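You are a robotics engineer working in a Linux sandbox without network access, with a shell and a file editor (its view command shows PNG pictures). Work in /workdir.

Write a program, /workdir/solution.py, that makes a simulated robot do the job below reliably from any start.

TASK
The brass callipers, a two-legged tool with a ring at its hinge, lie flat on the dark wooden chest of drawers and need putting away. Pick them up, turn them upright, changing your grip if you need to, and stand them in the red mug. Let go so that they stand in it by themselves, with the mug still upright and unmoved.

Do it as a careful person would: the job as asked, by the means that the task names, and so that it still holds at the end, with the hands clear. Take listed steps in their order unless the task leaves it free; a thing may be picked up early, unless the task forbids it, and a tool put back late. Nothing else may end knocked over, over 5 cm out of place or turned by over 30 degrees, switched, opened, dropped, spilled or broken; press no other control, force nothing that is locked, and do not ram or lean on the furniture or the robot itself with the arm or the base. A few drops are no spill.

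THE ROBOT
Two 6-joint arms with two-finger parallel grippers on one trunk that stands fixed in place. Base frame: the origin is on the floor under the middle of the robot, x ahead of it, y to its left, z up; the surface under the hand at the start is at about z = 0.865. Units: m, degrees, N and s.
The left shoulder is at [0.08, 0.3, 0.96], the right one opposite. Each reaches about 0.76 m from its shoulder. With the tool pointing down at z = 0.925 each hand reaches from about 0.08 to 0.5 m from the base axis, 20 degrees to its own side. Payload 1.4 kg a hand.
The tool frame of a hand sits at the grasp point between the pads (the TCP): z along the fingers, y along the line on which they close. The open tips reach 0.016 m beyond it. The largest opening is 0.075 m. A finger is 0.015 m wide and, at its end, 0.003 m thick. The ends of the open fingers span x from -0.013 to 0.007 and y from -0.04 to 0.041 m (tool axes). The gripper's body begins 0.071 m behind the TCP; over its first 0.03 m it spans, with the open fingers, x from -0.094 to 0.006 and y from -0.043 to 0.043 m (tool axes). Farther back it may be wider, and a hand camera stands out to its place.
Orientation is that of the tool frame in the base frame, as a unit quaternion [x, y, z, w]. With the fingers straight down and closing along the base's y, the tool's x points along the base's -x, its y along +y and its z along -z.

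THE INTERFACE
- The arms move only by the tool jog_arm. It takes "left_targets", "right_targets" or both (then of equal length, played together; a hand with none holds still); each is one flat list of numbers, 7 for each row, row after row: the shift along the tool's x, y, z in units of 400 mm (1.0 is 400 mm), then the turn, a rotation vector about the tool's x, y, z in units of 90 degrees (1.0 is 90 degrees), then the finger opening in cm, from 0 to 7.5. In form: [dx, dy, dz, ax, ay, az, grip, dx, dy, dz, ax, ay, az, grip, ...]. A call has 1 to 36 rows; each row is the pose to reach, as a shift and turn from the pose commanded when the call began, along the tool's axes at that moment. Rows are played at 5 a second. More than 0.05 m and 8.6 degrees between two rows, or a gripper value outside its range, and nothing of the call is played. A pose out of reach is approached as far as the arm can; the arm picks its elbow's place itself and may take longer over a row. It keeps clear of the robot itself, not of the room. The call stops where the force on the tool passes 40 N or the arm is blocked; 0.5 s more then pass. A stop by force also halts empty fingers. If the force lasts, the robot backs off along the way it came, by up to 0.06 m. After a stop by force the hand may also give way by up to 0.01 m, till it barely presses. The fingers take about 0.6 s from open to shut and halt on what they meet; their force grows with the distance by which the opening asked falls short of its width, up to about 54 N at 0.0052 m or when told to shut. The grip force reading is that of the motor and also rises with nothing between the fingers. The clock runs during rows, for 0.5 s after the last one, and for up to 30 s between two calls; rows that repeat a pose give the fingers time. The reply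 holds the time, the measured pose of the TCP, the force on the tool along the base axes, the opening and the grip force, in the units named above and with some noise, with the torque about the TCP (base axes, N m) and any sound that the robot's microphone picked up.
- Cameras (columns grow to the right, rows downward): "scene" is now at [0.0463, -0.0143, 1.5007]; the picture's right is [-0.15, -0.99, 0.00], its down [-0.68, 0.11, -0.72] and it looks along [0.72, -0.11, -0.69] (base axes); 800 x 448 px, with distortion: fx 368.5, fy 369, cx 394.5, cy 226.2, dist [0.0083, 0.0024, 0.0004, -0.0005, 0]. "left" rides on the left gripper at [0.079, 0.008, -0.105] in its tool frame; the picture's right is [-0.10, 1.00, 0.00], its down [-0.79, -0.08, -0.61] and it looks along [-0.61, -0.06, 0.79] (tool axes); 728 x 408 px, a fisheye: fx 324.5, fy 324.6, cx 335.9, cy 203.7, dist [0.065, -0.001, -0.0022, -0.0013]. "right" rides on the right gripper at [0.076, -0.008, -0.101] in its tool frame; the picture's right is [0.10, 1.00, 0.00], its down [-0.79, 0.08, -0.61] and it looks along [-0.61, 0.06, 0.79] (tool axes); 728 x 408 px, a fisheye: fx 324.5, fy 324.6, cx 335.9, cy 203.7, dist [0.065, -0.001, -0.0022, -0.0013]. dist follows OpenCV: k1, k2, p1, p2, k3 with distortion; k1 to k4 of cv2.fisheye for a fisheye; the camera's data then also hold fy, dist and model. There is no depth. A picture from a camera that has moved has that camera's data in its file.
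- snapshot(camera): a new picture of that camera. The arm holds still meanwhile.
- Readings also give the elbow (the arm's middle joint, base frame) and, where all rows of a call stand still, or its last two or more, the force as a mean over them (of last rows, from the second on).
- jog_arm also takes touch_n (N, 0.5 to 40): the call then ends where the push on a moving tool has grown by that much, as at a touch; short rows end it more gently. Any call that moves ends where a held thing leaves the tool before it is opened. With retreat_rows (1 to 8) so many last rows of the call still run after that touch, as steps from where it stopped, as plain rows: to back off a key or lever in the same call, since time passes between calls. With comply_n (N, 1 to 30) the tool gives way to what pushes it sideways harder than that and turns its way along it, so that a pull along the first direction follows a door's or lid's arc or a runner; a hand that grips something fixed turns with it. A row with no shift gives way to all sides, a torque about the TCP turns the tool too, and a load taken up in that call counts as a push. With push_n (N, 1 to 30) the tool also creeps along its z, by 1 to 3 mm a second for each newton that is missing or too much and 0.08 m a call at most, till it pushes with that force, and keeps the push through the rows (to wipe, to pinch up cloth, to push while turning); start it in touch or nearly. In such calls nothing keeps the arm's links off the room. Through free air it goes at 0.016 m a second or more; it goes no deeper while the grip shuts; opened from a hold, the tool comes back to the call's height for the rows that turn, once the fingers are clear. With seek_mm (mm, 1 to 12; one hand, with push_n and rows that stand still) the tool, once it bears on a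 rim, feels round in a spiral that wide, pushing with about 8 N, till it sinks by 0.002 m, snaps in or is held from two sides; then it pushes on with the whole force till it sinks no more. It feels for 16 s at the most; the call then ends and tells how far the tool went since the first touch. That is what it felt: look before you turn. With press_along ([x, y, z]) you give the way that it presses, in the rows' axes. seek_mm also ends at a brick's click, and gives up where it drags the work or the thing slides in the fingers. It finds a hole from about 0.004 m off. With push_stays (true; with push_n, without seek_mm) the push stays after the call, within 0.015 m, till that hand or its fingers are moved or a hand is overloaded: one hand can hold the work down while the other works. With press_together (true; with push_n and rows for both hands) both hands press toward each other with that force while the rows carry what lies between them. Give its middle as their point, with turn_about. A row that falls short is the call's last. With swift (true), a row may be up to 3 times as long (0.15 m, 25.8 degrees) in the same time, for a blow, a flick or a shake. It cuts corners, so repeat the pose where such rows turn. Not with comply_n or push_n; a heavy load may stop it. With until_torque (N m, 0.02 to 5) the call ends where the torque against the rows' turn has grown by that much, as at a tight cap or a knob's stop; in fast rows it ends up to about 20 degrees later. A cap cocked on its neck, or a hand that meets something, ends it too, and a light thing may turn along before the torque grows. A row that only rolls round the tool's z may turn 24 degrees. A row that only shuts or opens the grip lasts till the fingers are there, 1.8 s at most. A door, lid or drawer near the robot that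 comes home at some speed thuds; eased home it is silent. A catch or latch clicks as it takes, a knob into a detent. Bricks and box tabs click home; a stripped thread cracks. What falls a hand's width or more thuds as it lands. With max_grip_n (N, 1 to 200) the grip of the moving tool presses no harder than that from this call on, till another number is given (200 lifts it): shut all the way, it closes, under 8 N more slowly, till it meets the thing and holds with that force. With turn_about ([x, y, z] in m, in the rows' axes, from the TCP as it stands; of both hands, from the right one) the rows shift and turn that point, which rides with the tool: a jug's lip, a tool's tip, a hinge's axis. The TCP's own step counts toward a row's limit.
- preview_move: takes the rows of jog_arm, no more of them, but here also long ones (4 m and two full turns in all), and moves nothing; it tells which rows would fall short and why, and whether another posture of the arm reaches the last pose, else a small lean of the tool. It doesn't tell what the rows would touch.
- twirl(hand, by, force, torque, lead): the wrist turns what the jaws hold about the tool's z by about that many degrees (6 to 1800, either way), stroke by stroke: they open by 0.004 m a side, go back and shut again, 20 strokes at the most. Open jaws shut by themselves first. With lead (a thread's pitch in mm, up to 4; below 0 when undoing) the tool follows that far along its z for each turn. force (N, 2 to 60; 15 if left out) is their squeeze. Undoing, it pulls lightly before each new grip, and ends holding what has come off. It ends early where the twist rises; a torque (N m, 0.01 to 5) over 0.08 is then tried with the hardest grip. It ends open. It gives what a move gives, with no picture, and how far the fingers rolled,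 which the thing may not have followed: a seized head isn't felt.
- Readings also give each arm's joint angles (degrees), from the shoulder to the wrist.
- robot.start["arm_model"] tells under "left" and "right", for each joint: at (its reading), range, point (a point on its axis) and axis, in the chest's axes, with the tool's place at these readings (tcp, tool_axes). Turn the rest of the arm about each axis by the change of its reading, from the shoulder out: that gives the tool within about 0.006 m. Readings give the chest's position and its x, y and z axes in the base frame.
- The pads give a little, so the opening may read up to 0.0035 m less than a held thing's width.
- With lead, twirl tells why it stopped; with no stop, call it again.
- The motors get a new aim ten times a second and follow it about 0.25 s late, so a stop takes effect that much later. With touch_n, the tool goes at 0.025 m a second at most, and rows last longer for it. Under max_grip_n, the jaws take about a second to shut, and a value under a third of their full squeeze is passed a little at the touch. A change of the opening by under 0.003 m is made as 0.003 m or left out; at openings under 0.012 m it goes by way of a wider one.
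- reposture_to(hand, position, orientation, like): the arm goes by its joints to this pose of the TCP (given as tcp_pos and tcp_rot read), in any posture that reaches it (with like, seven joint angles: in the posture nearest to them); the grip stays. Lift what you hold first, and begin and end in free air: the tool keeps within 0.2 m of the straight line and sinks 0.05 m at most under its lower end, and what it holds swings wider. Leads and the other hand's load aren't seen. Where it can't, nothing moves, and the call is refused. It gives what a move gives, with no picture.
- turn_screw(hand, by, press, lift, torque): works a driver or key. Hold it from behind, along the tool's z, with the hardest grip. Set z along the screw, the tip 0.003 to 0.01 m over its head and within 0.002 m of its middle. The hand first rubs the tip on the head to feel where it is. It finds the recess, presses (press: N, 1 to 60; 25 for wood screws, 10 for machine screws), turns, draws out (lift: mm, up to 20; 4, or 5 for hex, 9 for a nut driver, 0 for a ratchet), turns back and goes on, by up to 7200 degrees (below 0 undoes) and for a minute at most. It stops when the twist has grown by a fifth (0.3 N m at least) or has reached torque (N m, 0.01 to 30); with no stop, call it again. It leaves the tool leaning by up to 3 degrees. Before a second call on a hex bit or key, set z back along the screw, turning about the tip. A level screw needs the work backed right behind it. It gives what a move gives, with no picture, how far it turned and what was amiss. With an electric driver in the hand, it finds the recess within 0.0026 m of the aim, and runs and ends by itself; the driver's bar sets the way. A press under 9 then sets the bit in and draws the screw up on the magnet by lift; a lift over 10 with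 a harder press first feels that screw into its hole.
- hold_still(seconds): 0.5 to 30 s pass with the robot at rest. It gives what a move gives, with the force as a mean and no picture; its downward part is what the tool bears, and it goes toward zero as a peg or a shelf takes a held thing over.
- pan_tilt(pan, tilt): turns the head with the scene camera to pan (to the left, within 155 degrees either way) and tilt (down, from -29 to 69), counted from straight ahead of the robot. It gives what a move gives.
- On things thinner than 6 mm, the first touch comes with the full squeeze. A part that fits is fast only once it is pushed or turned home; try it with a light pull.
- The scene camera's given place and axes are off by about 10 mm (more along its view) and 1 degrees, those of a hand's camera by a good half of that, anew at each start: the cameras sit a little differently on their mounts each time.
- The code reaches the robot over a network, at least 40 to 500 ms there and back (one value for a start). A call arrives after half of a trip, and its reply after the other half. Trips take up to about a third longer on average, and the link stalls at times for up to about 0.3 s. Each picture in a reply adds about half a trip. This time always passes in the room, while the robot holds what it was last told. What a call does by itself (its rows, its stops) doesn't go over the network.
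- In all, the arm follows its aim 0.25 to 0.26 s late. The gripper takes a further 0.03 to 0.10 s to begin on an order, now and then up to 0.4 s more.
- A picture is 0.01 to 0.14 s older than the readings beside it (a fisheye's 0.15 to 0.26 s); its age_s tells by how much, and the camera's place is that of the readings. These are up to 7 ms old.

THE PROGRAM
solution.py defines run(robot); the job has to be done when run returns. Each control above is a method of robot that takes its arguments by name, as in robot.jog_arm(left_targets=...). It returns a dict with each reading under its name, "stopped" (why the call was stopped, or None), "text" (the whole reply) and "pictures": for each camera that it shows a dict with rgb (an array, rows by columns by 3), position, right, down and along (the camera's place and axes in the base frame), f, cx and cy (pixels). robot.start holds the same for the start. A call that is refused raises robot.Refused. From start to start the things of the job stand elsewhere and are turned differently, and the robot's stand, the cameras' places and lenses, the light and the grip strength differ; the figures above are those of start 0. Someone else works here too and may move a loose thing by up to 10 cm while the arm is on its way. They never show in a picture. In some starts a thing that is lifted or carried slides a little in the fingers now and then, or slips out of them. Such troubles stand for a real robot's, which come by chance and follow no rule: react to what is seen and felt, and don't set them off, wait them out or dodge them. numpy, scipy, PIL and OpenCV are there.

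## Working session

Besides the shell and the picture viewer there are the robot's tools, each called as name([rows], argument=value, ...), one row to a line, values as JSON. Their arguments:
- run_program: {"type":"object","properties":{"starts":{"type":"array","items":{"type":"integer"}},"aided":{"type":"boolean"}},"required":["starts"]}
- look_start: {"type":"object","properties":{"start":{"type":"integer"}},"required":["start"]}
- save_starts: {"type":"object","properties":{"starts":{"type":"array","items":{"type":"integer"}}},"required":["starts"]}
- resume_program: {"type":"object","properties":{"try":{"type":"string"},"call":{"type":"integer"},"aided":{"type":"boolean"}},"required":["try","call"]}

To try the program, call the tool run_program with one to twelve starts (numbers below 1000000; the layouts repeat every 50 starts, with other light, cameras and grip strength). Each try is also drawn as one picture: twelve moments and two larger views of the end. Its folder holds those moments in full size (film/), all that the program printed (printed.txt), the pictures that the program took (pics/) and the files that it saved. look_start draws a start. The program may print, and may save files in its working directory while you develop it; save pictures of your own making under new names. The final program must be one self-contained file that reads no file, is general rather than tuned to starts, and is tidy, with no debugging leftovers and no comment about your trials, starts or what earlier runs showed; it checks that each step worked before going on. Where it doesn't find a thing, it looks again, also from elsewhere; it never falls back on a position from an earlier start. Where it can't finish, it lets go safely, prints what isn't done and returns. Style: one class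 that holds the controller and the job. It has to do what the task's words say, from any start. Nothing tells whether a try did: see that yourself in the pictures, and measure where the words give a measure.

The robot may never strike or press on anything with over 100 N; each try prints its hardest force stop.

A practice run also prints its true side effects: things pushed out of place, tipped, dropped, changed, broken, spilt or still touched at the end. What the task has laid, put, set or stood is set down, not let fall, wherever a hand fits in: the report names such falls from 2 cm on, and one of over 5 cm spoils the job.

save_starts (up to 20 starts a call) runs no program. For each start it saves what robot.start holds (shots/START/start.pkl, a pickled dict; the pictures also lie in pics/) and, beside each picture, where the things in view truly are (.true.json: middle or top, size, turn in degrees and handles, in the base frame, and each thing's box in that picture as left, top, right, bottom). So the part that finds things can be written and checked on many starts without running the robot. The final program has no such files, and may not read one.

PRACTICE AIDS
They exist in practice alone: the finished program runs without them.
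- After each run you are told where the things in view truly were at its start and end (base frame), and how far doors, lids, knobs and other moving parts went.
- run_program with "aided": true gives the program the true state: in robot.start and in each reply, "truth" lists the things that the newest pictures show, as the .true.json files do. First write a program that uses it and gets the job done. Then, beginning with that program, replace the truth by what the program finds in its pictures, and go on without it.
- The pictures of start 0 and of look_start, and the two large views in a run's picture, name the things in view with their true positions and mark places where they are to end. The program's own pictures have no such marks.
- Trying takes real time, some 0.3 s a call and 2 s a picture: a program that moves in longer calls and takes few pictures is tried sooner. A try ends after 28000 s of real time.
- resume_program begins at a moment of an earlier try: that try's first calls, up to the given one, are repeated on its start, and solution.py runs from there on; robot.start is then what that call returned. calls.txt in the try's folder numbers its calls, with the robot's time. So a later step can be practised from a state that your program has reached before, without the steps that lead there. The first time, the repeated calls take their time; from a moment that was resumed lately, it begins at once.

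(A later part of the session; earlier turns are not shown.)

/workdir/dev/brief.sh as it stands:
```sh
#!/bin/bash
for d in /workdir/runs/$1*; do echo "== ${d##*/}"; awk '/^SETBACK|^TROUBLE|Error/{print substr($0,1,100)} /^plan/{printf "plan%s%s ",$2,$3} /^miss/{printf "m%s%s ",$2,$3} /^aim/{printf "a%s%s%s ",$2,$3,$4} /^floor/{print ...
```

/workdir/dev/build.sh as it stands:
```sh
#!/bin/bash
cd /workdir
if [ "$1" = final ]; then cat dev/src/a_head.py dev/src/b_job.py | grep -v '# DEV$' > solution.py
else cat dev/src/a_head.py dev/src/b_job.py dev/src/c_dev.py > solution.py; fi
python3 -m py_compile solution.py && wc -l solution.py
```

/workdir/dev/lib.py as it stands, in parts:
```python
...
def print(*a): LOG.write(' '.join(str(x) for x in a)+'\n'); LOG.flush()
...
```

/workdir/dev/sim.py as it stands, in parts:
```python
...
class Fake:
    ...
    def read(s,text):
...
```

run_program(starts=[360,365,400,413,425,475,514,466,429,455,479,474])

```text
start 360: the program ran to its end; ended at 176 s after 91 calls; force stops 0; side effects: none; picture: runs/032_start360/film.png
truly, at the start (base frame, m): brass map callipers middle [0.573, -0.02, 0.872], turned -90.0 degrees; red mug top [0.492, 0.163, 0.872], turned -4.0 degrees; magnifying glass middle [0.49, -0.22, 0.874], turned -90.0 degrees; wax tin middle [0.48, -0.42, 0.876], turned -90.0 degrees; plan chest paper drawer middle [0.528, -0.19, 0.754], slid to 0.0 (shut 0.0, open 0.344); mug middle [0.51, 0.162, 0.912], turned -4.0 degrees; polishing pad middle [0.63, -0.42, 0.88]; duster middle [0.48, -0.55, 0.88]; plan chest prints drawer middle [0.528, -0.19, 0.632], slid to 0.0 (shut 0.0, open 0.344); book middle [0.602, 0.403, 0.9], turned -90.0 degrees; book middle [0.606, 0.432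, 0.901], turned -90.0 degrees; book middle [0.612, 0.493, 0.911], turned -90.0 degrees; book middle [0.63, 0.463, 0.918], turned -90.0 degrees; wax drawer middle [0.726, -0.3, 1.071], slid to -0.0 (shut 0.0, open 0.104); book middle [0.607, 0.547, 0.893], turned -90.0 degrees; book middle [0.635, 0.519, 0.914], turned -90.0 degrees
truly, at the end (base frame, m): brass map callipers middle [0.496, 0.189, 0.956], turned -11.0 degrees; red mug top [0.492, 0.163, 0.872], turned -4.0 degrees; wax tin middle [0.48, -0.42, 0.876], turned -90.0 degrees; magnifying glass middle [0.49, -0.22, 0.874], turned -90.0 degrees; duster middle [0.48, -0.55, 0.88]; mug middle [0.51, 0.162, 0.912], turned -4.0 degrees; book middle [0.602, 0.403, 0.9], turned -90.0 degrees; book middle [0.606, 0.432, 0.901], turned -90.0 degrees; book middle [0.612, 0.493, 0.911], turned -90.0 degrees; book middle [0.63, 0.463, 0.918], turned -90.0 degrees; polishing pad middle [0.63, -0.42, 0.88]; plan chest paper drawer middle [0.528, -0.19, 0.754], slid to 0.0 (shut 0.0, open 0.344); book middle [0.607, 0.547, 0.893], turned -90.0 degrees; book middle [0.635, 0.519, 0.914], turned -90.0 degrees; book middle [0.61, 0.573, 0.891], turned -90.0 degrees; book middle [0.625, 0.591, 0.911], turned -90.0 degrees
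truly, parts that move: plan chest paper drawer slides from 0 (shut) to 344 (open) mm: 0 at the start, 0 to 0 on the way, 0 at the end; plan chest prints drawer slides from 0 (shut) to 344 (open) mm: 0 at the start, 0 to 0 on the way, 0 at the end; wax drawer slides from 0 (shut) to 104 (open) mm: -0 at the start, -0 to -0 on the way, -0 at the end; thread drawer slides from 0 (shut) to 104 (open) mm: 0 at the start, 0 to 0 on the way, 0 at the end; cord drawer slides from 0 (shut) to 104 (open) mm: -0 at the start, -0 to -0 on the way, -0 at the end; corners drawer slides from 0 (shut) to 104 (open) mm: -0 at the start, -0 to -0 on the way, -0 at the end; chalk drawer slides from 0 (shut) to 104 (open) mm: -0 at the start, -0 to -0 on the way, -0 at the end; plan chest railways drawer slides from 0 (shut) to 344 (open) mm: 0 at the start, 0 to 0 on the way, 0 at the end
The callipers stand in the mug.

start 365: the program ran to its end; ended at 153 s after 104 calls; force stops 0; side effects: none; picture: runs/032_start365/film.png
truly, at the start (base frame, m): brass map callipers middle [0.623, -0.02, 0.872], turned -90.0 degrees; red mug top [0.462, 0.169, 0.872], turned -79.0 degrees; mug middle [0.465, 0.151, 0.912], turned -79.0 degrees; magnifying glass middle [0.54, -0.22, 0.874], turned -90.0 degrees; wax tin middle [0.53, -0.42, 0.876], turned -90.0 degrees; plan chest paper drawer middle [0.578, -0.19, 0.754], slid to 0.0 (shut 0.0, open 0.344); book middle [0.652, 0.403, 0.9], turned -90.0 degrees; duster middle [0.53, -0.55, 0.88]; book middle [0.656, 0.432, 0.901], turned -90.0 degrees; polishing pad middle [0.68, -0.42, 0.88]; book middle [0.68, 0.463, 0.918], turned -90.0 degrees; book middle [0.662, 0.493, 0.911], turned -90.0 degrees; plan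 chest prints drawer middle [0.578, -0.19, 0.632], slid to 0.0 (shut 0.0, open 0.344); book middle [0.657, 0.547, 0.893], turned -90.0 degrees; book middle [0.685, 0.519, 0.914], turned -90.0 degrees; book middle [0.66, 0.573, 0.891], turned -90.0 degrees
truly, at the end (base frame, m): brass map callipers middle [0.484, 0.185, 0.956], turned -54.0 degrees; red mug top [0.462, 0.169, 0.872], turned -79.0 degrees; mug middle [0.465, 0.151, 0.912], turned -79.0 degrees; wax tin middle [0.53, -0.42, 0.876], turned -90.0 degrees; magnifying glass middle [0.54, -0.22, 0.874], turned -90.0 degrees; duster middle [0.53, -0.55, 0.88]; book middle [0.652, 0.403, 0.9], turned -90.0 degrees; book middle [0.656, 0.432, 0.901], turned -90.0 degrees; book middle [0.662, 0.493, 0.911], turned -90.0 degrees; plan chest paper drawer middle [0.578, -0.19, 0.754], slid to 0.0 (shut 0.0, open 0.344); book middle [0.68, 0.463, 0.918], turned -90.0 degrees; polishing pad middle [0.68, -0.42, 0.88]
truly, parts that move: plan chest paper drawer slides from 0 (shut) to 344 (open) mm: 0 at the start, 0 to 0 on the way, 0 at the end; plan chest prints drawer slides from 0 (shut) to 344 (open) mm: 0 at the start, 0 to 0 on the way, 0 at the end; wax drawer slides from 0 (shut) to 104 (open) mm: -0 at the start, -0 to -0 on the way, -0 at the end; plan chest railways drawer slides from 0 (shut) to 344 (open) mm: 0 at the start, 0 to 0 on the way, 0 at the end; cord drawer slides from 0 (shut) to 104 (open) mm: -0 at the start, -0 to -0 on the way, -0 at the end; thread drawer slides from 0 (shut) to 104 (open) mm: 0 at the start, 0 to 0 on the way, 0 at the end; corners drawer slides from 0 (shut) to 104 (open) mm: -0 at the start, -0 to -0 on the way, -0 at the end; screws drawer slides from 0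 (shut) to 104 (open) mm: 0 at the start, 0 to 0 on the way, 0 at the end
The callipers stand in the mug.

start 400: the program ran to its end; ended at 179 s after 90 calls; force stops 0; side effects: none; picture: runs/032_start400/film.png
truly, at the start (base frame, m): brass map callipers middle [0.523, -0.02, 0.872], turned -90.0 degrees; red mug top [0.493, 0.105, 0.872], turned -166.0 degrees; magnifying glass middle [0.44, -0.22, 0.874], turned -90.0 degrees; wax tin middle [0.43, -0.42, 0.876], turned -90.0 degrees; plan chest paper drawer middle [0.478, -0.19, 0.754], slid to 0.0 (shut 0.0, open 0.344); mug middle [0.476, 0.101, 0.912], turned -166.0 degrees; book middle [0.552, 0.403, 0.9], turned -90.0 degrees; duster middle [0.43, -0.55, 0.88]; book middle [0.556, 0.432, 0.901], turned -90.0 degrees; polishing pad middle [0.58, -0.42, 0.88]; book middle [0.58, 0.463, 0.918], turned -90.0 degrees; book middle [0.562, 0.493, 0.911], turned -90.0 degrees; plan chest prints drawer middle [0.478, -0.19, 0.632], slid to 0.0 (shut 0.0, open 0.344); book middle [0.557, 0.547, 0.893], turned -90.0 degrees; book middle [0.585, 0.519, 0.914], turned -90.0 degrees; book middle [0.56, 0.573, 0.891], turned -90.0 degrees
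truly, at the end (base frame, m): brass map callipers middle [0.498, 0.131, 0.956], turned -11.0 degrees; red mug top [0.493, 0.105, 0.872], turned -166.0 degrees; wax tin middle [0.43, -0.42, 0.876], turned -90.0 degrees; magnifying glass middle [0.44, -0.22, 0.874], turned -90.0 degrees; duster middle [0.43, -0.55, 0.88]; book middle [0.552, 0.403, 0.9], turned -90.0 degrees; book middle [0.556, 0.432, 0.901], turned -90.0 degrees; book middle [0.562, 0.493, 0.911], turned -90.0 degrees; polishing pad middle [0.58, -0.42, 0.88]; book middle [0.58, 0.463, 0.918], turned -90.0 degrees; mug middle [0.476, 0.101, 0.912], turned -166.0 degrees; plan chest paper drawer middle [0.478, -0.19, 0.754], slid to 0.0 (shut 0.0, open 0.344); book middle [0.557, 0.547, 0.893], turned -90.0 degrees; book middle [0.585, 0.519, 0.914], turned -90.0 degrees; book middle [0.56, 0.573, 0.891], turned -90.0 degrees; book middle [0.575, 0.591, 0.911], turned -90.0 degrees
truly, parts that move: plan chest paper drawer slides from 0 (shut) to 344 (open) mm: 0 at the start, 0 to 0 on the way, 0 at the end; plan chest prints drawer slides from 0 (shut) to 344 (open) mm: 0 at the start, 0 to 0 on the way, 0 at the end; thread drawer slides from 0 (shut) to 104 (open) mm: 0 at the start, 0 to 0 on the way, 0 at the end; corners drawer slides from 0 (shut) to 104 (open) mm: -0 at the start, -0 to -0 on the way, -0 at the end; wax drawer slides from 0 (shut) to 104 (open) mm: -0 at the start, -0 to -0 on the way, -0 at the end; chalk drawer slides from 0 (shut) to 104 (open) mm: -0 at the start, -0 to -0 on the way, -0 at the end; screws drawer slides from 0 (shut) to 104 (open) mm: 0 at the start, 0 to 0 on the way, 0 at the end
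The callipers stand in the mug.

start 413: the program ran to its end; ended at 118 s after 84 calls; force stops 0; side effects: none; picture: runs/032_start413/film.png
truly, at the start (base frame, m): brass map callipers middle [0.573, -0.12, 0.872], turned -90.0 degrees; red mug top [0.48, 0.121, 0.872], turned -143.0 degrees; magnifying glass middle [0.49, -0.32, 0.874], turned -90.0 degrees; plan chest paper drawer middle [0.528, -0.29, 0.754], slid to 0.0 (shut 0.0, open 0.344); mug middle [0.466, 0.11, 0.912], turned -143.0 degrees; book middle [0.602, 0.303, 0.9], turned -90.0 degrees; book middle [0.606, 0.332, 0.901], turned -90.0 degrees; book middle [0.612, 0.393, 0.911], turned -90.0 degrees; wax tin middle [0.48, -0.52, 0.876], turned -90.0 degrees; book middle [0.63, 0.363, 0.918], turned -90.0 degrees; book middle [0.607, 0.447, 0.893], turned -90.0 degrees; book middle [0.635, 0.419, 0.914], turned -90.0 degrees; book middle [0.61, 0.473, 0.891], turned -90.0 degrees; plan chest prints drawer middle [0.528, -0.29, 0.632], slid to 0.0 (shut 0.0, open 0.344); book middle [0.625, 0.491, 0.911], turned -90.0 degrees; book middle [0.613, 0.507, 0.901], turned -90.0 degrees
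truly, at the end (base frame, m): brass map callipers middle [0.493, 0.144, 0.956], turned -28.0 degrees; red mug top [0.48, 0.121, 0.872], turned -143.0 degrees; magnifying glass middle [0.49, -0.32, 0.874], turned -90.0 degrees; wax tin middle [0.48, -0.52, 0.876], turned -90.0 degrees; mug middle [0.466, 0.11, 0.912], turned -143.0 degrees; book middle [0.602, 0.303, 0.9], turned -90.0 degrees; book middle [0.606, 0.332, 0.901], turned -90.0 degrees; book middle [0.612, 0.393, 0.911], turned -90.0 degrees; plan chest paper drawer middle [0.528, -0.29, 0.754], slid to 0.0 (shut 0.0, open 0.344); book middle [0.607, 0.447, 0.893], turned -90.0 degrees; book middle [0.63, 0.363, 0.918], turned -90.0 degrees; duster middle [0.48, -0.65, 0.88]; book middle [0.61, 0.473, 0.891], turned -90.0 degrees; book middle [0.635, 0.419, 0.914], turned -90.0 degrees; book middle [0.613, 0.507, 0.901], turned -90.0 degrees; book middle [0.625, 0.491, 0.911], turned -90.0 degrees
truly, parts that move: plan chest paper drawer slides from 0 (shut) to 344 (open) mm: 0 at the start, 0 to 0 on the way, 0 at the end; plan chest prints drawer slides from 0 (shut) to 344 (open) mm: 0 at the start, 0 to 0 on the way, 0 at the end; thread drawer slides from 0 (shut) to 104 (open) mm: 0 at the start, 0 to 0 on the way, 0 at the end; wax drawer slides from 0 (shut) to 104 (open) mm: -0 at the start, -0 to -0 on the way, -0 at the end; corners drawer slides from 0 (shut) to 104 (open) mm: -0 at the start, -0 to -0 on the way, -0 at the end; chalk drawer slides from 0 (shut) to 104 (open) mm: -0 at the start, -0 to -0 on the way, -0 at the end; screws drawer slides from 0 (shut) to 104 (open) mm: 0 at the start, 0 to 0 on the way, 0 at the end
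The callipers stand in the mug.

start 425: the program ran to its end; ended at 197 s after 92 calls; force stops 0; side effects: none; picture: runs/032_start425/film.png
truly, at the start (base frame, m): brass map callipers middle [0.623, -0.07, 0.872], turned -90.0 degrees; red mug top [0.479, 0.171, 0.872], turned 4.0 degrees; magnifying glass middle [0.54, -0.27, 0.874], turned -90.0 degrees; mug middle [0.497, 0.172, 0.912], turned 4.0 degrees; wax tin middle [0.53, -0.47, 0.876], turned -90.0 degrees; plan chest paper drawer middle [0.578, -0.24, 0.754], slid to 0.0 (shut 0.0, open 0.344); book middle [0.652, 0.353, 0.9], turned -90.0 degrees; book middle [0.656, 0.382, 0.901], turned -90.0 degrees; book middle [0.662, 0.443, 0.911], turned -90.0 degrees; book middle [0.68, 0.413, 0.918], turned -90.0 degrees; plan chest prints drawer middle [0.578, -0.24, 0.632], slid to 0.0 (shut 0.0, open 0.344); book middle [0.657, 0.497, 0.893], turned -90.0 degrees; duster middle [0.53, -0.6, 0.88]; polishing pad middle [0.68, -0.47, 0.88]; book middle [0.685, 0.469, 0.914], turned -90.0 degrees; book middle [0.66, 0.523, 0.891], turned -90.0 degrees
truly, at the end (base frame, m): brass map callipers middle [0.479, 0.198, 0.956], turned -2.0 degrees; red mug top [0.479, 0.171, 0.872], turned 5.0 degrees; mug middle [0.497, 0.172, 0.912], turned 5.0 degrees; magnifying glass middle [0.54, -0.27, 0.874], turned -90.0 degrees; wax tin middle [0.53, -0.47, 0.876], turned -90.0 degrees; duster middle [0.53, -0.6, 0.88]; book middle [0.652, 0.353, 0.9], turned -90.0 degrees; book middle [0.656, 0.382, 0.901], turned -90.0 degrees; plan chest paper drawer middle [0.578, -0.24, 0.754], slid to 0.0 (shut 0.0, open 0.344); book middle [0.662, 0.443, 0.911], turned -90.0 degrees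; book middle [0.68, 0.413, 0.918], turned -90.0 degrees; book middle [0.657, 0.497, 0.893], turned -90.0 degrees
truly, parts that move: plan chest paper drawer slides from 0 (shut) to 344 (open) mm: 0 at the start, 0 to 0 on the way, 0 at the end; plan chest prints drawer slides from 0 (shut) to 344 (open) mm: 0 at the start, 0 to 0 on the way, 0 at the end; plan chest railways drawer slides from 0 (shut) to 344 (open) mm: 0 at the start, 0 to 0 on the way, 0 at the end; wax drawer slides from 0 (shut) to 104 (open) mm: -0 at the start, -0 to -0 on the way, -0 at the end; thread drawer slides from 0 (shut) to 104 (open) mm: 0 at the start, 0 to 0 on the way, 0 at the end; corners drawer slides from 0 (shut) to 104 (open) mm: -0 at the start, -0 to -0 on the way, -0 at the end; chalk drawer slides from 0 (shut) to 104 (open) mm: -0 at the start, -0 to -0 on the way, -0 at the end; screws drawer slides from 0 (shut) to 104 (open) mm: 0 at the start, 0 to 0 on the way, 0 at the end
The callipers stand in the mug.

start 475: the program ran to its end; ended at 185 s after 116 calls; force stops 0; side effects: none; picture: runs/032_start475/film.png
truly, at the start (base frame, m): brass map callipers middle [0.623, -0.07, 0.872], turned -90.0 degrees; red mug top [0.479, 0.171, 0.872], turned 4.0 degrees; magnifying glass middle [0.54, -0.27, 0.874], turned -90.0 degrees; mug middle [0.497, 0.172, 0.912], turned 4.0 degrees; wax tin middle [0.53, -0.47, 0.876], turned -90.0 degrees; plan chest paper drawer middle [0.578, -0.24, 0.754], slid to 0.0 (shut 0.0, open 0.344); book middle [0.652, 0.353, 0.9], turned -90.0 degrees; book middle [0.656, 0.382, 0.901], turned -90.0 degrees; book middle [0.662, 0.443, 0.911], turned -90.0 degrees; book middle [0.68, 0.413,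 0.918], turned -90.0 degrees; plan chest prints drawer middle [0.578, -0.24, 0.632], slid to 0.0 (shut 0.0, open 0.344); duster middle [0.53, -0.6, 0.88]; book middle [0.657, 0.497, 0.893], turned -90.0 degrees; polishing pad middle [0.68, -0.47, 0.88]; book middle [0.685, 0.469, 0.914], turned -90.0 degrees; book middle [0.66, 0.523, 0.891], turned -90.0 degrees
truly, at the end (base frame, m): brass map callipers middle [0.497, 0.191, 0.956], turned -41.0 degrees; red mug top [0.479, 0.171, 0.872], turned 4.0 degrees; mug middle [0.497, 0.172, 0.912], turned 4.0 degrees; magnifying glass middle [0.54, -0.27, 0.874], turned -90.0 degrees; wax tin middle [0.53, -0.47, 0.876], turned -90.0 degrees; duster middle [0.53, -0.6, 0.88]; book middle [0.652, 0.353, 0.9], turned -90.0 degrees; book middle [0.656, 0.382, 0.901], turned -90.0 degrees; plan chest paper drawer middle [0.578, -0.24, 0.754], slid to 0.0 (shut 0.0, open 0.344); book middle [0.662, 0.443, 0.911], turned -90.0 degrees; book middle [0.68, 0.413, 0.918], turned -90.0 degrees; book middle [0.657, 0.497, 0.893], turned -90.0 degrees
truly, parts that move: plan chest paper drawer slides from 0 (shut) to 344 (open) mm: 0 at the start, 0 to 0 on the way, 0 at the end; plan chest prints drawer slides from 0 (shut) to 344 (open) mm: 0 at the start, 0 to 0 on the way, 0 at the end; plan chest railways drawer slides from 0 (shut) to 344 (open) mm: 0 at the start, 0 to 0 on the way, 0 at the end; wax drawer slides from 0 (shut) to 104 (open) mm: -0 at the start, -0 to -0 on the way, -0 at the end; thread drawer slides from 0 (shut) to 104 (open) mm: 0 at the start, 0 to 0 on the way, 0 at the end; corners drawer slides from 0 (shut) to 104 (open) mm: -0 at the start, -0 to -0 on the way, -0 at the end; chalk drawer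 slides from 0 (shut) to 104 (open) mm: -0 at the start, -0 to -0 on the way, -0 at the end; screws drawer slides from 0 (shut) to 104 (open) mm: 0 at the start, 0 to 0 on the way, 0 at the end
Setback: the callipers are not where they were seen
The callipers stand in the mug.

start 514: the program ran to its end; ended at 195 s after 107 calls; force stops 0; side effects: none; picture: runs/032_start514/film.png
truly, at the start (base frame, m): brass map callipers middle [0.573, -0.02, 0.872], turned -90.0 degrees; red mug top [0.506, 0.105, 0.872], turned -26.0 degrees; magnifying glass middle [0.49, -0.22, 0.874], turned -90.0 degrees; wax tin middle [0.48, -0.42, 0.876], turned -90.0 degrees; plan chest paper drawer middle [0.528, -0.19, 0.754], slid to 0.0 (shut 0.0, open 0.344); polishing pad middle [0.63, -0.42, 0.88]; duster middle [0.48, -0.55, 0.88]; mug middle [0.522, 0.097, 0.912], turned -26.0 degrees; plan chest prints drawer middle [0.528, -0.19, 0.632], slid to 0.0 (shut 0.0, open 0.344); book middle [0.602, 0.403, 0.9], turned -90.0 degrees; book middle [0.606, 0.432, 0.901], turned -90.0 degrees; book middle [0.612, 0.493, 0.911], turned -90.0 degrees; book middle [0.63, 0.463, 0.918], turned -90.0 degrees; wax drawer middle [0.726, -0.3, 1.071], slid to -0.0 (shut 0.0, open 0.104); book middle [0.607, 0.547, 0.893], turned -90.0 degrees; cord drawer middle [0.726, -0.431, 1.071], slid to -0.0 (shut 0.0, open 0.104)
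truly, at the end (base frame, m): brass map callipers middle [0.524, 0.124, 0.956], turned -43.0 degrees; red mug top [0.506, 0.105, 0.872], turned -26.0 degrees; wax tin middle [0.48, -0.42, 0.876], turned -90.0 degrees; magnifying glass middle [0.49, -0.22, 0.874], turned -90.0 degrees; duster middle [0.48, -0.55, 0.88]; book middle [0.602, 0.403, 0.9], turned -90.0 degrees; book middle [0.606, 0.432, 0.901], turned -90.0 degrees; mug middle [0.522, 0.097, 0.912], turned -26.0 degrees; book middle [0.612, 0.493, 0.911], turned -90.0 degrees; plan chest paper drawer middle [0.528, -0.19, 0.754], slid to 0.0 (shut 0.0, open 0.344); polishing pad middle [0.63, -0.42, 0.88]; book middle [0.63, 0.463, 0.918], turned -90.0 degrees; book middle [0.607, 0.547, 0.893], turned -90.0 degrees; book middle [0.635, 0.519, 0.914], turned -90.0 degrees; book middle [0.61, 0.573, 0.891], turned -90.0 degrees; book middle [0.625, 0.591, 0.911], turned -90.0 degrees
truly, parts that move: plan chest paper drawer slides from 0 (shut) to 344 (open) mm: 0 at the start, 0 to 0 on the way, 0 at the end; plan chest prints drawer slides from 0 (shut) to 344 (open) mm: 0 at the start, 0 to 0 on the way, 0 at the end; wax drawer slides from 0 (shut) to 104 (open) mm: -0 at the start, -0 to -0 on the way, -0 at the end; cord drawer slides from 0 (shut) to 104 (open) mm: -0 at the start, -0 to -0 on the way, -0 at the end; thread drawer slides from 0 (shut) to 104 (open) mm: 0 at the start, 0 to 0 on the way, 0 at the end; corners drawer slides from 0 (shut) to 104 (open) mm: -0 at the start, -0 to -0 on the way, -0 at the end; chalk drawer slides from 0 (shut) to 104 (open) mm: -0 at the start, -0 to -0 on the way, -0 at the end; plan chest railways drawer slides from 0 (shut) to 344 (open) mm: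 0 at the start, 0 to 0 on the way, 0 at the end
Setback: the callipers are not where they were seen
The callipers stand in the mug.

start 466: the program ran to its end; ended at 128 s after 102 calls; force stops 0; side effects: none; picture: runs/032_start466/film.png
truly, at the start (base frame, m): brass map callipers middle [0.573, -0.07, 0.872], turned -90.0 degrees; red mug top [0.462, 0.031, 0.872], turned 108.0 degrees; magnifying glass middle [0.49, -0.27, 0.874], turned -90.0 degrees; wax tin middle [0.48, -0.47, 0.876], turned -90.0 degrees; plan chest paper drawer middle [0.528, -0.24, 0.754], slid to 0.0 (shut 0.0, open 0.344); book middle [0.602, 0.353, 0.9], turned -90.0 degrees; book middle [0.606, 0.382, 0.901], turned -90.0 degrees; book middle [0.612, 0.443, 0.911], turned -90.0 degrees; book middle [0.63, 0.413, 0.918], turned -90.0 degrees; mug middle [0.456, 0.048, 0.912], turned 108.0 degrees; polishing pad middle [0.63, -0.47, 0.88]; book middle [0.607, 0.497, 0.893], turned -90.0 degrees; plan chest prints drawer middle [0.528, -0.24, 0.632], slid to 0.0 (shut 0.0, open 0.344); book middle [0.635, 0.469, 0.914], turned -90.0 degrees; book middle [0.61, 0.523, 0.891], turned -90.0 degrees; duster middle [0.48, -0.6, 0.88]
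truly, at the end (base frame, m): brass map callipers middle [0.482, 0.047, 0.956], turned -51.0 degrees; red mug top [0.462, 0.03, 0.872], turned 109.0 degrees; magnifying glass middle [0.49, -0.27, 0.874], turned -90.0 degrees; wax tin middle [0.48, -0.47, 0.876], turned -90.0 degrees; duster middle [0.48, -0.6, 0.88]; book middle [0.602, 0.353, 0.9], turned -90.0 degrees; book middle [0.606, 0.382, 0.901], turned -90.0 degrees; book middle [0.612, 0.443, 0.911], turned -90.0 degrees; plan chest paper drawer middle [0.528, -0.24, 0.754], slid to 0.0 (shut 0.0, open 0.344); mug middle [0.456, 0.047, 0.912], turned 109.0 degrees; book middle [0.63, 0.413, 0.918], turned -90.0 degrees; book middle [0.607, 0.497, 0.893], turned -90.0 degrees; book middle [0.61, 0.523, 0.891], turned -90.0 degrees; book middle [0.635, 0.469, 0.914], turned -90.0 degrees; polishing pad middle [0.63, -0.47, 0.88]; book middle [0.613, 0.557, 0.901], turned -90.0 degrees
truly, parts that move: plan chest paper drawer slides from 0 (shut) to 344 (open) mm: 0 at the start, 0 to 0 on the way, 0 at the end; plan chest prints drawer slides from 0 (shut) to 344 (open) mm: 0 at the start, 0 to 0 on the way, 0 at the end; wax drawer slides from 0 (shut) to 104 (open) mm: -0 at the start, -0 to -0 on the way, -0 at the end; thread drawer slides from 0 (shut) to 104 (open) mm: 0 at the start, 0 to 0 on the way, 0 at the end; corners drawer slides from 0 (shut) to 104 (open) mm: -0 at the start, -0 to -0 on the way, -0 at the end; chalk drawer slides from 0 (shut) to 104 (open) mm: -0 at the start, -0 to -0 on the way, -0 at the end; plan chest railways drawer slides from 0 (shut) to 344 (open) mm: 0 at the start, 0 to 0 on the way, 0 at the end; screws drawer slides from 0 (shut) to 104 (open) mm: 0 at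 the start, 0 to 0 on the way, 0 at the end
The callipers stand in the mug.

start 429: the program ran to its end; ended at 196 s after 129 calls; force stops 0; side effects: none; picture: runs/032_start429/film.png
truly, at the start (base frame, m): brass map callipers middle [0.623, -0.07, 0.872], turned -90.0 degrees; red mug top [0.54, 0.155, 0.872], turned -37.0 degrees; magnifying glass middle [0.54, -0.27, 0.874], turned -90.0 degrees; mug middle [0.554, 0.144, 0.912], turned -37.0 degrees; wax tin middle [0.53, -0.47, 0.876], turned -90.0 degrees; plan chest paper drawer middle [0.578, -0.24, 0.754], slid to 0.0 (shut 0.0, open 0.344); book middle [0.652, 0.353, 0.9], turned -90.0 degrees; book middle [0.656, 0.382, 0.901], turned -90.0 degrees; book middle [0.662, 0.443, 0.911], turned -90.0 degrees; book middle [0.68, 0.413, 0.918], turned -90.0 degrees; plan chest prints drawer middle [0.578, -0.24, 0.632], slid to 0.0 (shut 0.0, open 0.344); book middle [0.657, 0.497, 0.893], turned -90.0 degrees; duster middle [0.53, -0.6, 0.88]; polishing pad middle [0.68, -0.47, 0.88]; book middle [0.685, 0.469, 0.914], turned -90.0 degrees; book middle [0.66, 0.523, 0.891], turned -90.0 degrees
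truly, at the end (base frame, m): brass map callipers middle [0.559, 0.174, 0.956], turned -45.0 degrees; red mug top [0.54, 0.155, 0.872], turned -37.0 degrees; magnifying glass middle [0.54, -0.27, 0.874], turned -90.0 degrees; wax tin middle [0.53, -0.47, 0.876], turned -90.0 degrees; mug middle [0.554, 0.144, 0.912], turned -37.0 degrees; duster middle [0.53, -0.6, 0.88]; book middle [0.652, 0.353, 0.9], turned -90.0 degrees; book middle [0.656, 0.382, 0.901], turned -90.0 degrees; plan chest paper drawer middle [0.578, -0.24, 0.754], slid to 0.0 (shut 0.0, open 0.344); book middle [0.662, 0.443, 0.911], turned -90.0 degrees; book middle [0.68, 0.413, 0.918], turned -90.0 degrees; book middle [0.657, 0.497, 0.893], turned -90.0 degrees
truly, parts that move: plan chest paper drawer slides from 0 (shut) to 344 (open) mm: 0 at the start, 0 to 0 on the way, 0 at the end; plan chest prints drawer slides from 0 (shut) to 344 (open) mm: 0 at the start, 0 to 0 on the way, 0 at the end; plan chest railways drawer slides from 0 (shut) to 344 (open) mm: 0 at the start, 0 to 0 on the way, 0 at the end; wax drawer slides from 0 (shut) to 104 (open) mm: -0 at the start, -0 to -0 on the way, -0 at the end; thread drawer slides from 0 (shut) to 104 (open) mm: 0 at the start, 0 to 0 on the way, 0 at the end; corners drawer slides from 0 (shut) to 104 (open) mm: -0 at the start, -0 to -0 on the way, -0 at the end; chalk drawer slides from 0 (shut) to 104 (open) mm: -0 at the start, -0 to -0 on the way, -0 at the end; screws drawer slides from 0 (shut) to 104 (open) mm: 0 at the start, 0 to 0 on the way, 0 at the end
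Setback: the callipers are not where they were seen
The callipers stand in the mug.

start 455: the program ran to its end; ended at 171 s after 81 calls; force stops 0; side effects: none; picture: runs/032_start455/film.png
truly, at the start (base frame, m): brass map callipers middle [0.573, -0.07, 0.872], turned -90.0 degrees; red mug top [0.518, 0.141, 0.872], turned -156.0 degrees; magnifying glass middle [0.49, -0.27, 0.874], turned -90.0 degrees; wax tin middle [0.48, -0.47, 0.876], turned -90.0 degrees; plan chest paper drawer middle [0.528, -0.24, 0.754], slid to 0.0 (shut 0.0, open 0.344); mug middle [0.502, 0.134, 0.912], turned -156.0 degrees; book middle [0.602, 0.353, 0.9], turned -90.0 degrees; book middle [0.606, 0.382, 0.901], turned -90.0 degrees; book middle [0.612, 0.443, 0.911], turned -90.0 degrees; book middle [0.63, 0.413, 0.918], turned -90.0 degrees; book middle [0.607, 0.497, 0.893], turned -90.0 degrees; polishing pad middle [0.63, -0.47, 0.88]; book middle [0.635, 0.469, 0.914], turned -90.0 degrees; plan chest prints drawer middle [0.528, -0.24, 0.632], slid to 0.0 (shut 0.0, open 0.344); book middle [0.61, 0.523, 0.891], turned -90.0 degrees; duster middle [0.48, -0.6, 0.88]
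truly, at the end (base frame, m): brass map callipers middle [0.528, 0.166, 0.956], turned -22.0 degrees; red mug top [0.518, 0.141, 0.872], turned -156.0 degrees; magnifying glass middle [0.49, -0.27, 0.874], turned -90.0 degrees; wax tin middle [0.48, -0.47, 0.876], turned -90.0 degrees; mug middle [0.502, 0.134, 0.912], turned -156.0 degrees; duster middle [0.48, -0.6, 0.88]; book middle [0.602, 0.353, 0.9], turned -90.0 degrees; book middle [0.606, 0.382, 0.901], turned -90.0 degrees; book middle [0.612, 0.443, 0.911], turned -90.0 degrees; plan chest paper drawer middle [0.528, -0.24, 0.754], slid to 0.0 (shut 0.0, open 0.344); book middle [0.63, 0.413, 0.918], turned -90.0 degrees; book middle [0.607, 0.497, 0.893], turned -90.0 degrees; book middle [0.61, 0.523, 0.891], turned -90.0 degrees; book middle [0.635, 0.469, 0.914], turned -90.0 degrees; polishing pad middle [0.63, -0.47, 0.88]; book middle [0.613, 0.557, 0.901], turned -90.0 degrees
truly, parts that move: plan chest paper drawer slides from 0 (shut) to 344 (open) mm: 0 at the start, 0 to 0 on the way, 0 at the end; plan chest prints drawer slides from 0 (shut) to 344 (open) mm: 0 at the start, 0 to 0 on the way, 0 at the end; wax drawer slides from 0 (shut) to 104 (open) mm: -0 at the start, -0 to -0 on the way, -0 at the end; thread drawer slides from 0 (shut) to 104 (open) mm: 0 at the start, 0 to 0 on the way, 0 at the end; corners drawer slides from 0 (shut) to 104 (open) mm: -0 at the start, -0 to -0 on the way, -0 at the end; plan chest railways drawer slides from 0 (shut) to 344 (open) mm: 0 at the start, 0 to 0 on the way, 0 at the end; chalk drawer slides from 0 (shut) to 104 (open) mm: -0 at the start, -0 to -0 on the way, -0 at the end; screws drawer slides from 0 (shut) to 104 (open) mm: 0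 at the start, 0 to 0 on the way, 0 at the end
The callipers stand in the mug.

start 479: the program ran to its end; ended at 233 s after 138 calls; force stops 0; side effects: none; picture: runs/032_start479/film.png
truly, at the start (base frame, m): brass map callipers middle [0.623, -0.07, 0.872], turned -90.0 degrees; red mug top [0.54, 0.155, 0.872], turned -37.0 degrees; magnifying glass middle [0.54, -0.27, 0.874], turned -90.0 degrees; mug middle [0.554, 0.144, 0.912], turned -37.0 degrees; wax tin middle [0.53, -0.47, 0.876], turned -90.0 degrees; plan chest paper drawer middle [0.578, -0.24, 0.754], slid to 0.0 (shut 0.0, open 0.344); book middle [0.652, 0.353, 0.9], turned -90.0 degrees; book middle [0.656, 0.382, 0.901], turned -90.0 degrees; book middle [0.662, 0.443, 0.911], turned -90.0 degrees; book middle [0.68, 0.413, 0.918], turned -90.0 degrees; plan chest prints drawer middle [0.578, -0.24, 0.632], slid to 0.0 (shut 0.0, open 0.344); book middle [0.657, 0.497, 0.893], turned -90.0 degrees; duster middle [0.53, -0.6, 0.88]; polishing pad middle [0.68, -0.47, 0.88]; book middle [0.685, 0.469, 0.914], turned -90.0 degrees; book middle [0.66, 0.523, 0.891], turned -90.0 degrees
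truly, at the end (base frame, m): brass map callipers middle [0.562, 0.17, 0.956], turned -54.0 degrees; red mug top [0.54, 0.155, 0.872], turned -37.0 degrees; magnifying glass middle [0.54, -0.27, 0.874], turned -90.0 degrees; wax tin middle [0.53, -0.47, 0.876], turned -90.0 degrees; mug middle [0.554, 0.144, 0.912], turned -37.0 degrees; duster middle [0.53, -0.6, 0.88]; book middle [0.652, 0.353, 0.9], turned -90.0 degrees; book middle [0.656, 0.382, 0.901], turned -90.0 degrees; plan chest paper drawer middle [0.578, -0.24, 0.754], slid to 0.0 (shut 0.0, open 0.344); book middle [0.662, 0.443, 0.911], turned -90.0 degrees; book middle [0.68, 0.413, 0.918], turned -90.0 degrees; book middle [0.657, 0.497, 0.893], turned -90.0 degrees
truly, parts that move: plan chest paper drawer slides from 0 (shut) to 344 (open) mm: 0 at the start, 0 to 0 on the way, 0 at the end; plan chest prints drawer slides from 0 (shut) to 344 (open) mm: 0 at the start, 0 to 0 on the way, 0 at the end; plan chest railways drawer slides from 0 (shut) to 344 (open) mm: 0 at the start, 0 to 0 on the way, 0 at the end; wax drawer slides from 0 (shut) to 104 (open) mm: -0 at the start, -0 to -0 on the way, -0 at the end; thread drawer slides from 0 (shut) to 104 (open) mm: 0 at the start, 0 to 0 on the way, 0 at the end; corners drawer slides from 0 (shut) to 104 (open) mm: -0 at the start, -0 to -0 on the way, -0 at the end; chalk drawer slides from 0 (shut) to 104 (open) mm: -0 at the start, -0 to -0 on the way, -0 at the end; screws drawer slides from 0 (shut) to 104 (open) mm: 0 at the start, 0 to 0 on the way, 0 at the end
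Setback: the callipers are not where they were seen
The callipers stand in the mug.

start 474: the program ran to its end; ended at 209 s after 137 calls; force stops 0; side effects: none; picture: runs/032_start474/film.png
truly, at the start (base frame, m): brass map callipers middle [0.573, -0.07, 0.872], turned -90.0 degrees; red mug top [0.49, 0.055, 0.872], turned 6.0 degrees; magnifying glass middle [0.49, -0.27, 0.874], turned -90.0 degrees; wax tin middle [0.48, -0.47, 0.876], turned -90.0 degrees; plan chest paper drawer middle [0.528, -0.24, 0.754], slid to 0.0 (shut 0.0, open 0.344); book middle [0.602, 0.353, 0.9], turned -90.0 degrees; book middle [0.606, 0.382, 0.901], turned -90.0 degrees; book middle [0.612, 0.443, 0.911], turned -90.0 degrees; book middle [0.63, 0.413, 0.918], turned -90.0 degrees; mug middle [0.508, 0.057, 0.912], turned 6.0 degrees; polishing pad middle [0.63, -0.47, 0.88]; book middle [0.607, 0.497, 0.893], turned -90.0 degrees; plan chest prints drawer middle [0.528, -0.24, 0.632], slid to 0.0 (shut 0.0, open 0.344); book middle [0.635, 0.469, 0.914], turned -90.0 degrees; book middle [0.61, 0.523, 0.891], turned -90.0 degrees; duster middle [0.48, -0.6, 0.88]
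truly, at the end (base frame, m): brass map callipers middle [0.501, 0.079, 0.956], turned -27.0 degrees; red mug top [0.49, 0.055, 0.872], turned 6.0 degrees; magnifying glass middle [0.49, -0.27, 0.874], turned -90.0 degrees; wax tin middle [0.48, -0.47, 0.876], turned -90.0 degrees; duster middle [0.48, -0.6, 0.88]; book middle [0.602, 0.353, 0.9], turned -90.0 degrees; book middle [0.606, 0.382, 0.901], turned -90.0 degrees; book middle [0.612, 0.443, 0.911], turned -90.0 degrees; plan chest paper drawer middle [0.528, -0.24, 0.754], slid to 0.0 (shut 0.0, open 0.344); book middle [0.63, 0.413, 0.918], turned -90.0 degrees; book middle [0.607, 0.497, 0.893], turned -90.0 degrees; mug middle [0.508, 0.057, 0.912], turned 6.0 degrees; book middle [0.61, 0.523, 0.891], turned -90.0 degrees; book middle [0.635, 0.469, 0.914], turned -90.0 degrees; polishing pad middle [0.63, -0.47, 0.88]; book middle [0.613, 0.557, 0.901], turned -90.0 degrees
truly, parts that move: plan chest paper drawer slides from 0 (shut) to 344 (open) mm: 0 at the start, 0 to 0 on the way, 0 at the end; plan chest prints drawer slides from 0 (shut) to 344 (open) mm: 0 at the start, 0 to 0 on the way, 0 at the end; wax drawer slides from 0 (shut) to 104 (open) mm: -0 at the start, -0 to -0 on the way, -0 at the end; thread drawer slides from 0 (shut) to 104 (open) mm: 0 at the start, 0 to 0 on the way, 0 at the end; corners drawer slides from 0 (shut) to 104 (open) mm: -0 at the start, -0 to -0 on the way, -0 at the end; chalk drawer slides from 0 (shut) to 104 (open) mm: -0 at the start, -0 to -0 on the way, -0 at the end; plan chest railways drawer slides from 0 (shut) to 344 (open) mm: 0 at the start, 0 to 0 on the way, 0 at the end; screws drawer slides from 0 (shut) to 104 (open) mm: 0 at the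 start, 0 to 0 on the way, 0 at the end
Setback: the callipers have been moved
Setback: stopped in row 5 (right hand): the held thing left the tool; the commanded pose is now the measured one
The callipers stand in the mug.
```

```bash
cd /workdir; dev/brief.sh 032 | cut -c1-260; for s in 475 514 429 479 474; do echo "-- $s"; grep -E '^(lying|SETBACK)' runs/032_start$s/log.txt | grep -B1 -A1 -E 'SETBACK the callipers' | cut -c1-60; done
```

```text
== 032_start360
st0.383 plan1.762(right, plan3.153(right, st0.338 m[0.4,-0.3, a[-8.0,7.2,72.2]mm a[0.6,-0.1,38.5]mm fl-0.001 st1.312 
== 032_start365
plan3.682(right, plan4.673(right, st0.277 m[4.1,-2.9, m[-0.6,-0.3, a[-1.5,-12.0,56.8]mm a[1.3,-1.5,38.8]mm fl0.001 st1.019 
== 032_start400
plan0.811(right, plan1.935(right, m[-0.5,2.0, a[1.6,-3.2,60.1]mm a[0.0,2.2,22.5]mm fl0.001 st1.371 
== 032_start413
st0.279 plan1.038(right, st0.278 m[1.8,1.1, a[-3.1,-14.7,59.3]mm a[1.4,2.3,29.3]mm fl0.002 st1.459 
== 032_start425
st0.284 plan3.186(right, plan3.374(right, st0.292 m[0.3,3.0, a[9.4,-6.6,54.1]mm a[0.6,3.8,19.0]mm fl0.004 st1.347 
== 032_start429
st0.479 plan3.643(right, plan4.226(right, st0.513 SETBACK the callipers are not where they were seen
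st0.494 plan1.096(right, st0.546 m[5.0,-4.4, m[-0.2,-1.2, a[16.3,6.6,59.9]mm a[0.3,0.3,18.2]mm fl0.002 st1.324 
== 032_start455
st0.454 plan1.220(right, plan2.070(right, st0.455 m[-0.8,1.5, a[4.0,-4.2,50.5]mm a[-1.7,2.8,20.0]mm fl0.002 st1.670 
== 032_start466
plan1.050(right, plan2.201(right, m[5.5,-1.1, m[3.4,0.4, a[-6.4,0.2,49.5]mm a[0.5,0.7,37.3]mm fl0.007 st1.664 
== 032_start474
st0.352 plan1.605(right, st0.342 SETBACK the callipers have been moved
st0.357 m[-2.1,0.7, SETBACK stopped in row 5 (right hand): the held thing left the tool; the commanded pose is now the m
st0.358 plan0.828(right, st0.329 m[1.8,1.5, a[0.7,15.8,63.0]mm a[2.0,4.5,35.8]mm fl0.003 st1.252 
== 032_start475
st0.296 plan3.157(right, plan3.870(right, st0.315 SETBACK the callipers are not where they were seen
st0.296 plan1.561(right, st0.306 m[-1.0,-2.4, a[2.5,-0.8,50.5]mm a[-2.3,-1.8,13.2]mm fl0.002 st1.762 
== 032_start479
st0.380 plan3.492(right, plan3.752(right, st0.359 SETBACK the callipers are not where they were seen
st0.359 plan1.506(right, st0.351 m[1.2,-5.3, a[10.1,-5.3,59.5]mm a[1.0,0.6,15.8]mm TROUBLE not in
a[10.4,-1.1,62.7]mm a[0.4,-1.1,18.1]mm fl0.004 st1.079 
== 032_start514
st0.272 plan1.676(right, plan2.507(right, st0.275 SETBACK the callipers are not where they were seen
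st0.259 plan0.630(right, st0.266 m[-2.6,2.4, a[3.2,3.0,47.6]mm fl-0.004 st1.357 
-- 475
lying 0.600 [0.5117, -0.1473, 0.87] -0.122 0.993
SETBACK the callipers are not where they were seen
lying 0.590 [0.5807, -0.0889, 0.87] 6.925 0.988
-- 514
lying 0.550 [0.4622, -0.0919, 0.87] 0.549 0.974
SETBACK the callipers are not where they were seen
lying 0.520 [0.5242, -0.0237, 0.87] 9.787 0.987
-- 429
lying 0.500 [0.4906, -0.1513, 0.87] 49.548 0.961
SETBACK the callipers are not where they were seen
lying 0.510 [0.519, -0.0529, 0.87] 55.603 0.941
-- 479
lying 0.530 [0.5148, -0.1321, 0.87] -0.888 0.992
SETBACK the callipers are not where they were seen
lying 0.510 [0.5703, -0.1263, 0.87] -0.390 0.984
-- 474
lying 0.490 [0.5423, -0.1369, 0.87] -1.765 0.947
SETBACK the callipers have been moved
lying 0.490 [0.5418, -0.137, 0.87] -1.797 0.947
```

```bash
cd /workdir; dev/build.sh final; cp solution.py dev/final_v11.py; echo "long lines: $(awk 'length>100' solution.py | wc -l)"; grep -nE 'DEV|\.log\(|\.keep\(|pickle|open\(|truth|start [0-9]|TODO' solution.py; python3 - <<'EOF'
import ast,re,builtins
src=open('/workdir/solution.py').read(); t=ast.parse(src)
names=[n.name for n in ast.walk(t) if isinstance(n,(ast.FunctionDef,ast.ClassDef))]
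names+=[x.id for n in t.body if isinstance(n,ast.Assign) for g in n.targets for x in ast.walk(g) if isinstance(x,ast.Name)]
names+=[(a.asname or a.name) for n in t.body if isinstance(n,(ast.Import,ast.ImportFrom)) for a in n.names]
print('used once only:',[n for n in names if len(re.findall(r'\b%s\b'%n,src))<2 and n!='__init__'])
for f in ast.walk(t):
    if isinstance(f,ast.FunctionDef):
        st={x.id for x in ast.walk(f) if isinstance(x,ast.Name) and isinstance(x.ctx,ast.Store)}|{a.arg for a in f.args.args}
        ld={x.id for x in ast.walk(f) if isinstance(x,ast.Name) and isinstance(x.ctx,ast.Load)}
        if st-ld-{'_','self'}: print('unused in',f.name,st-ld-{'_','self'})
print('prints:',re.findall(r'print\(.*',src))
EOF
```

```text
1384 solution.py
long lines: 0
357:        light = np.log(sample(view['rgb'], project(view, grid), np.nan).sum(-1) + 10)
used once only: []
prints: ["print('The callipers stand in the mug.')", "print('Setback:', setback)", "print('Not done: the callipers were not seen standing in the mug.')"]
```

```bash
cd /workdir && wc -l solution.py && diff -q solution.py dev/final_v11.py; grep -h ^standing runs/*/log.txt 2>/dev/null | head -5; ls runs | tail -20; grep -n "0\.7" solution.py
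```

```text
1384 solution.py
standing 0.648 (120, 15, 0, 0)
standing 0.100 (88, 33, 30, 0.010)
standing 0.097 (96, 24, 90, -0.010)
standing 0.130 (272, 33, -30, 0.010)
standing 0.095 (88, 33, 0, 0)
026_start363
026_start365
026_start368
026_start370
026_start372
026_start374
026_start375
026_start376
032_start360
032_start365
032_start400
032_start413
032_start425
032_start429
032_start455
032_start466
032_start474
032_start475
032_start479
032_start514
200:    grid = plane_grid(np.arange(0.40, 0.70, 0.005), np.arange(-0.40, 0.25, 0.005), TOP)
227:    right = unit(np.cross(ahead, [0.31, 0.52, 0.79]))
284:        for scale in np.linspace(reach, max(0.7, reach / 4), 5):
370:    return np.array([edge + 0.13, ys[np.argmax(stretch > 0.7 * stretch.max())] - 0.01])
476:    return above + 1.5 * (bright - dull) > 0.7
502:MAP_XS, MAP_YS = np.arange(0.2, 0.95, 0.003), np.arange(-0.75, 0.45, 0.003)
982:        return sum(0.7 + 0.7 * (grip.spot is other.spot) for other in self.failed_grips
1117:        self.shift(hand, 0.7 * self.lag(hand))
1177:        hanging = (rot @ load[1])[2, 0] > 0.7
```

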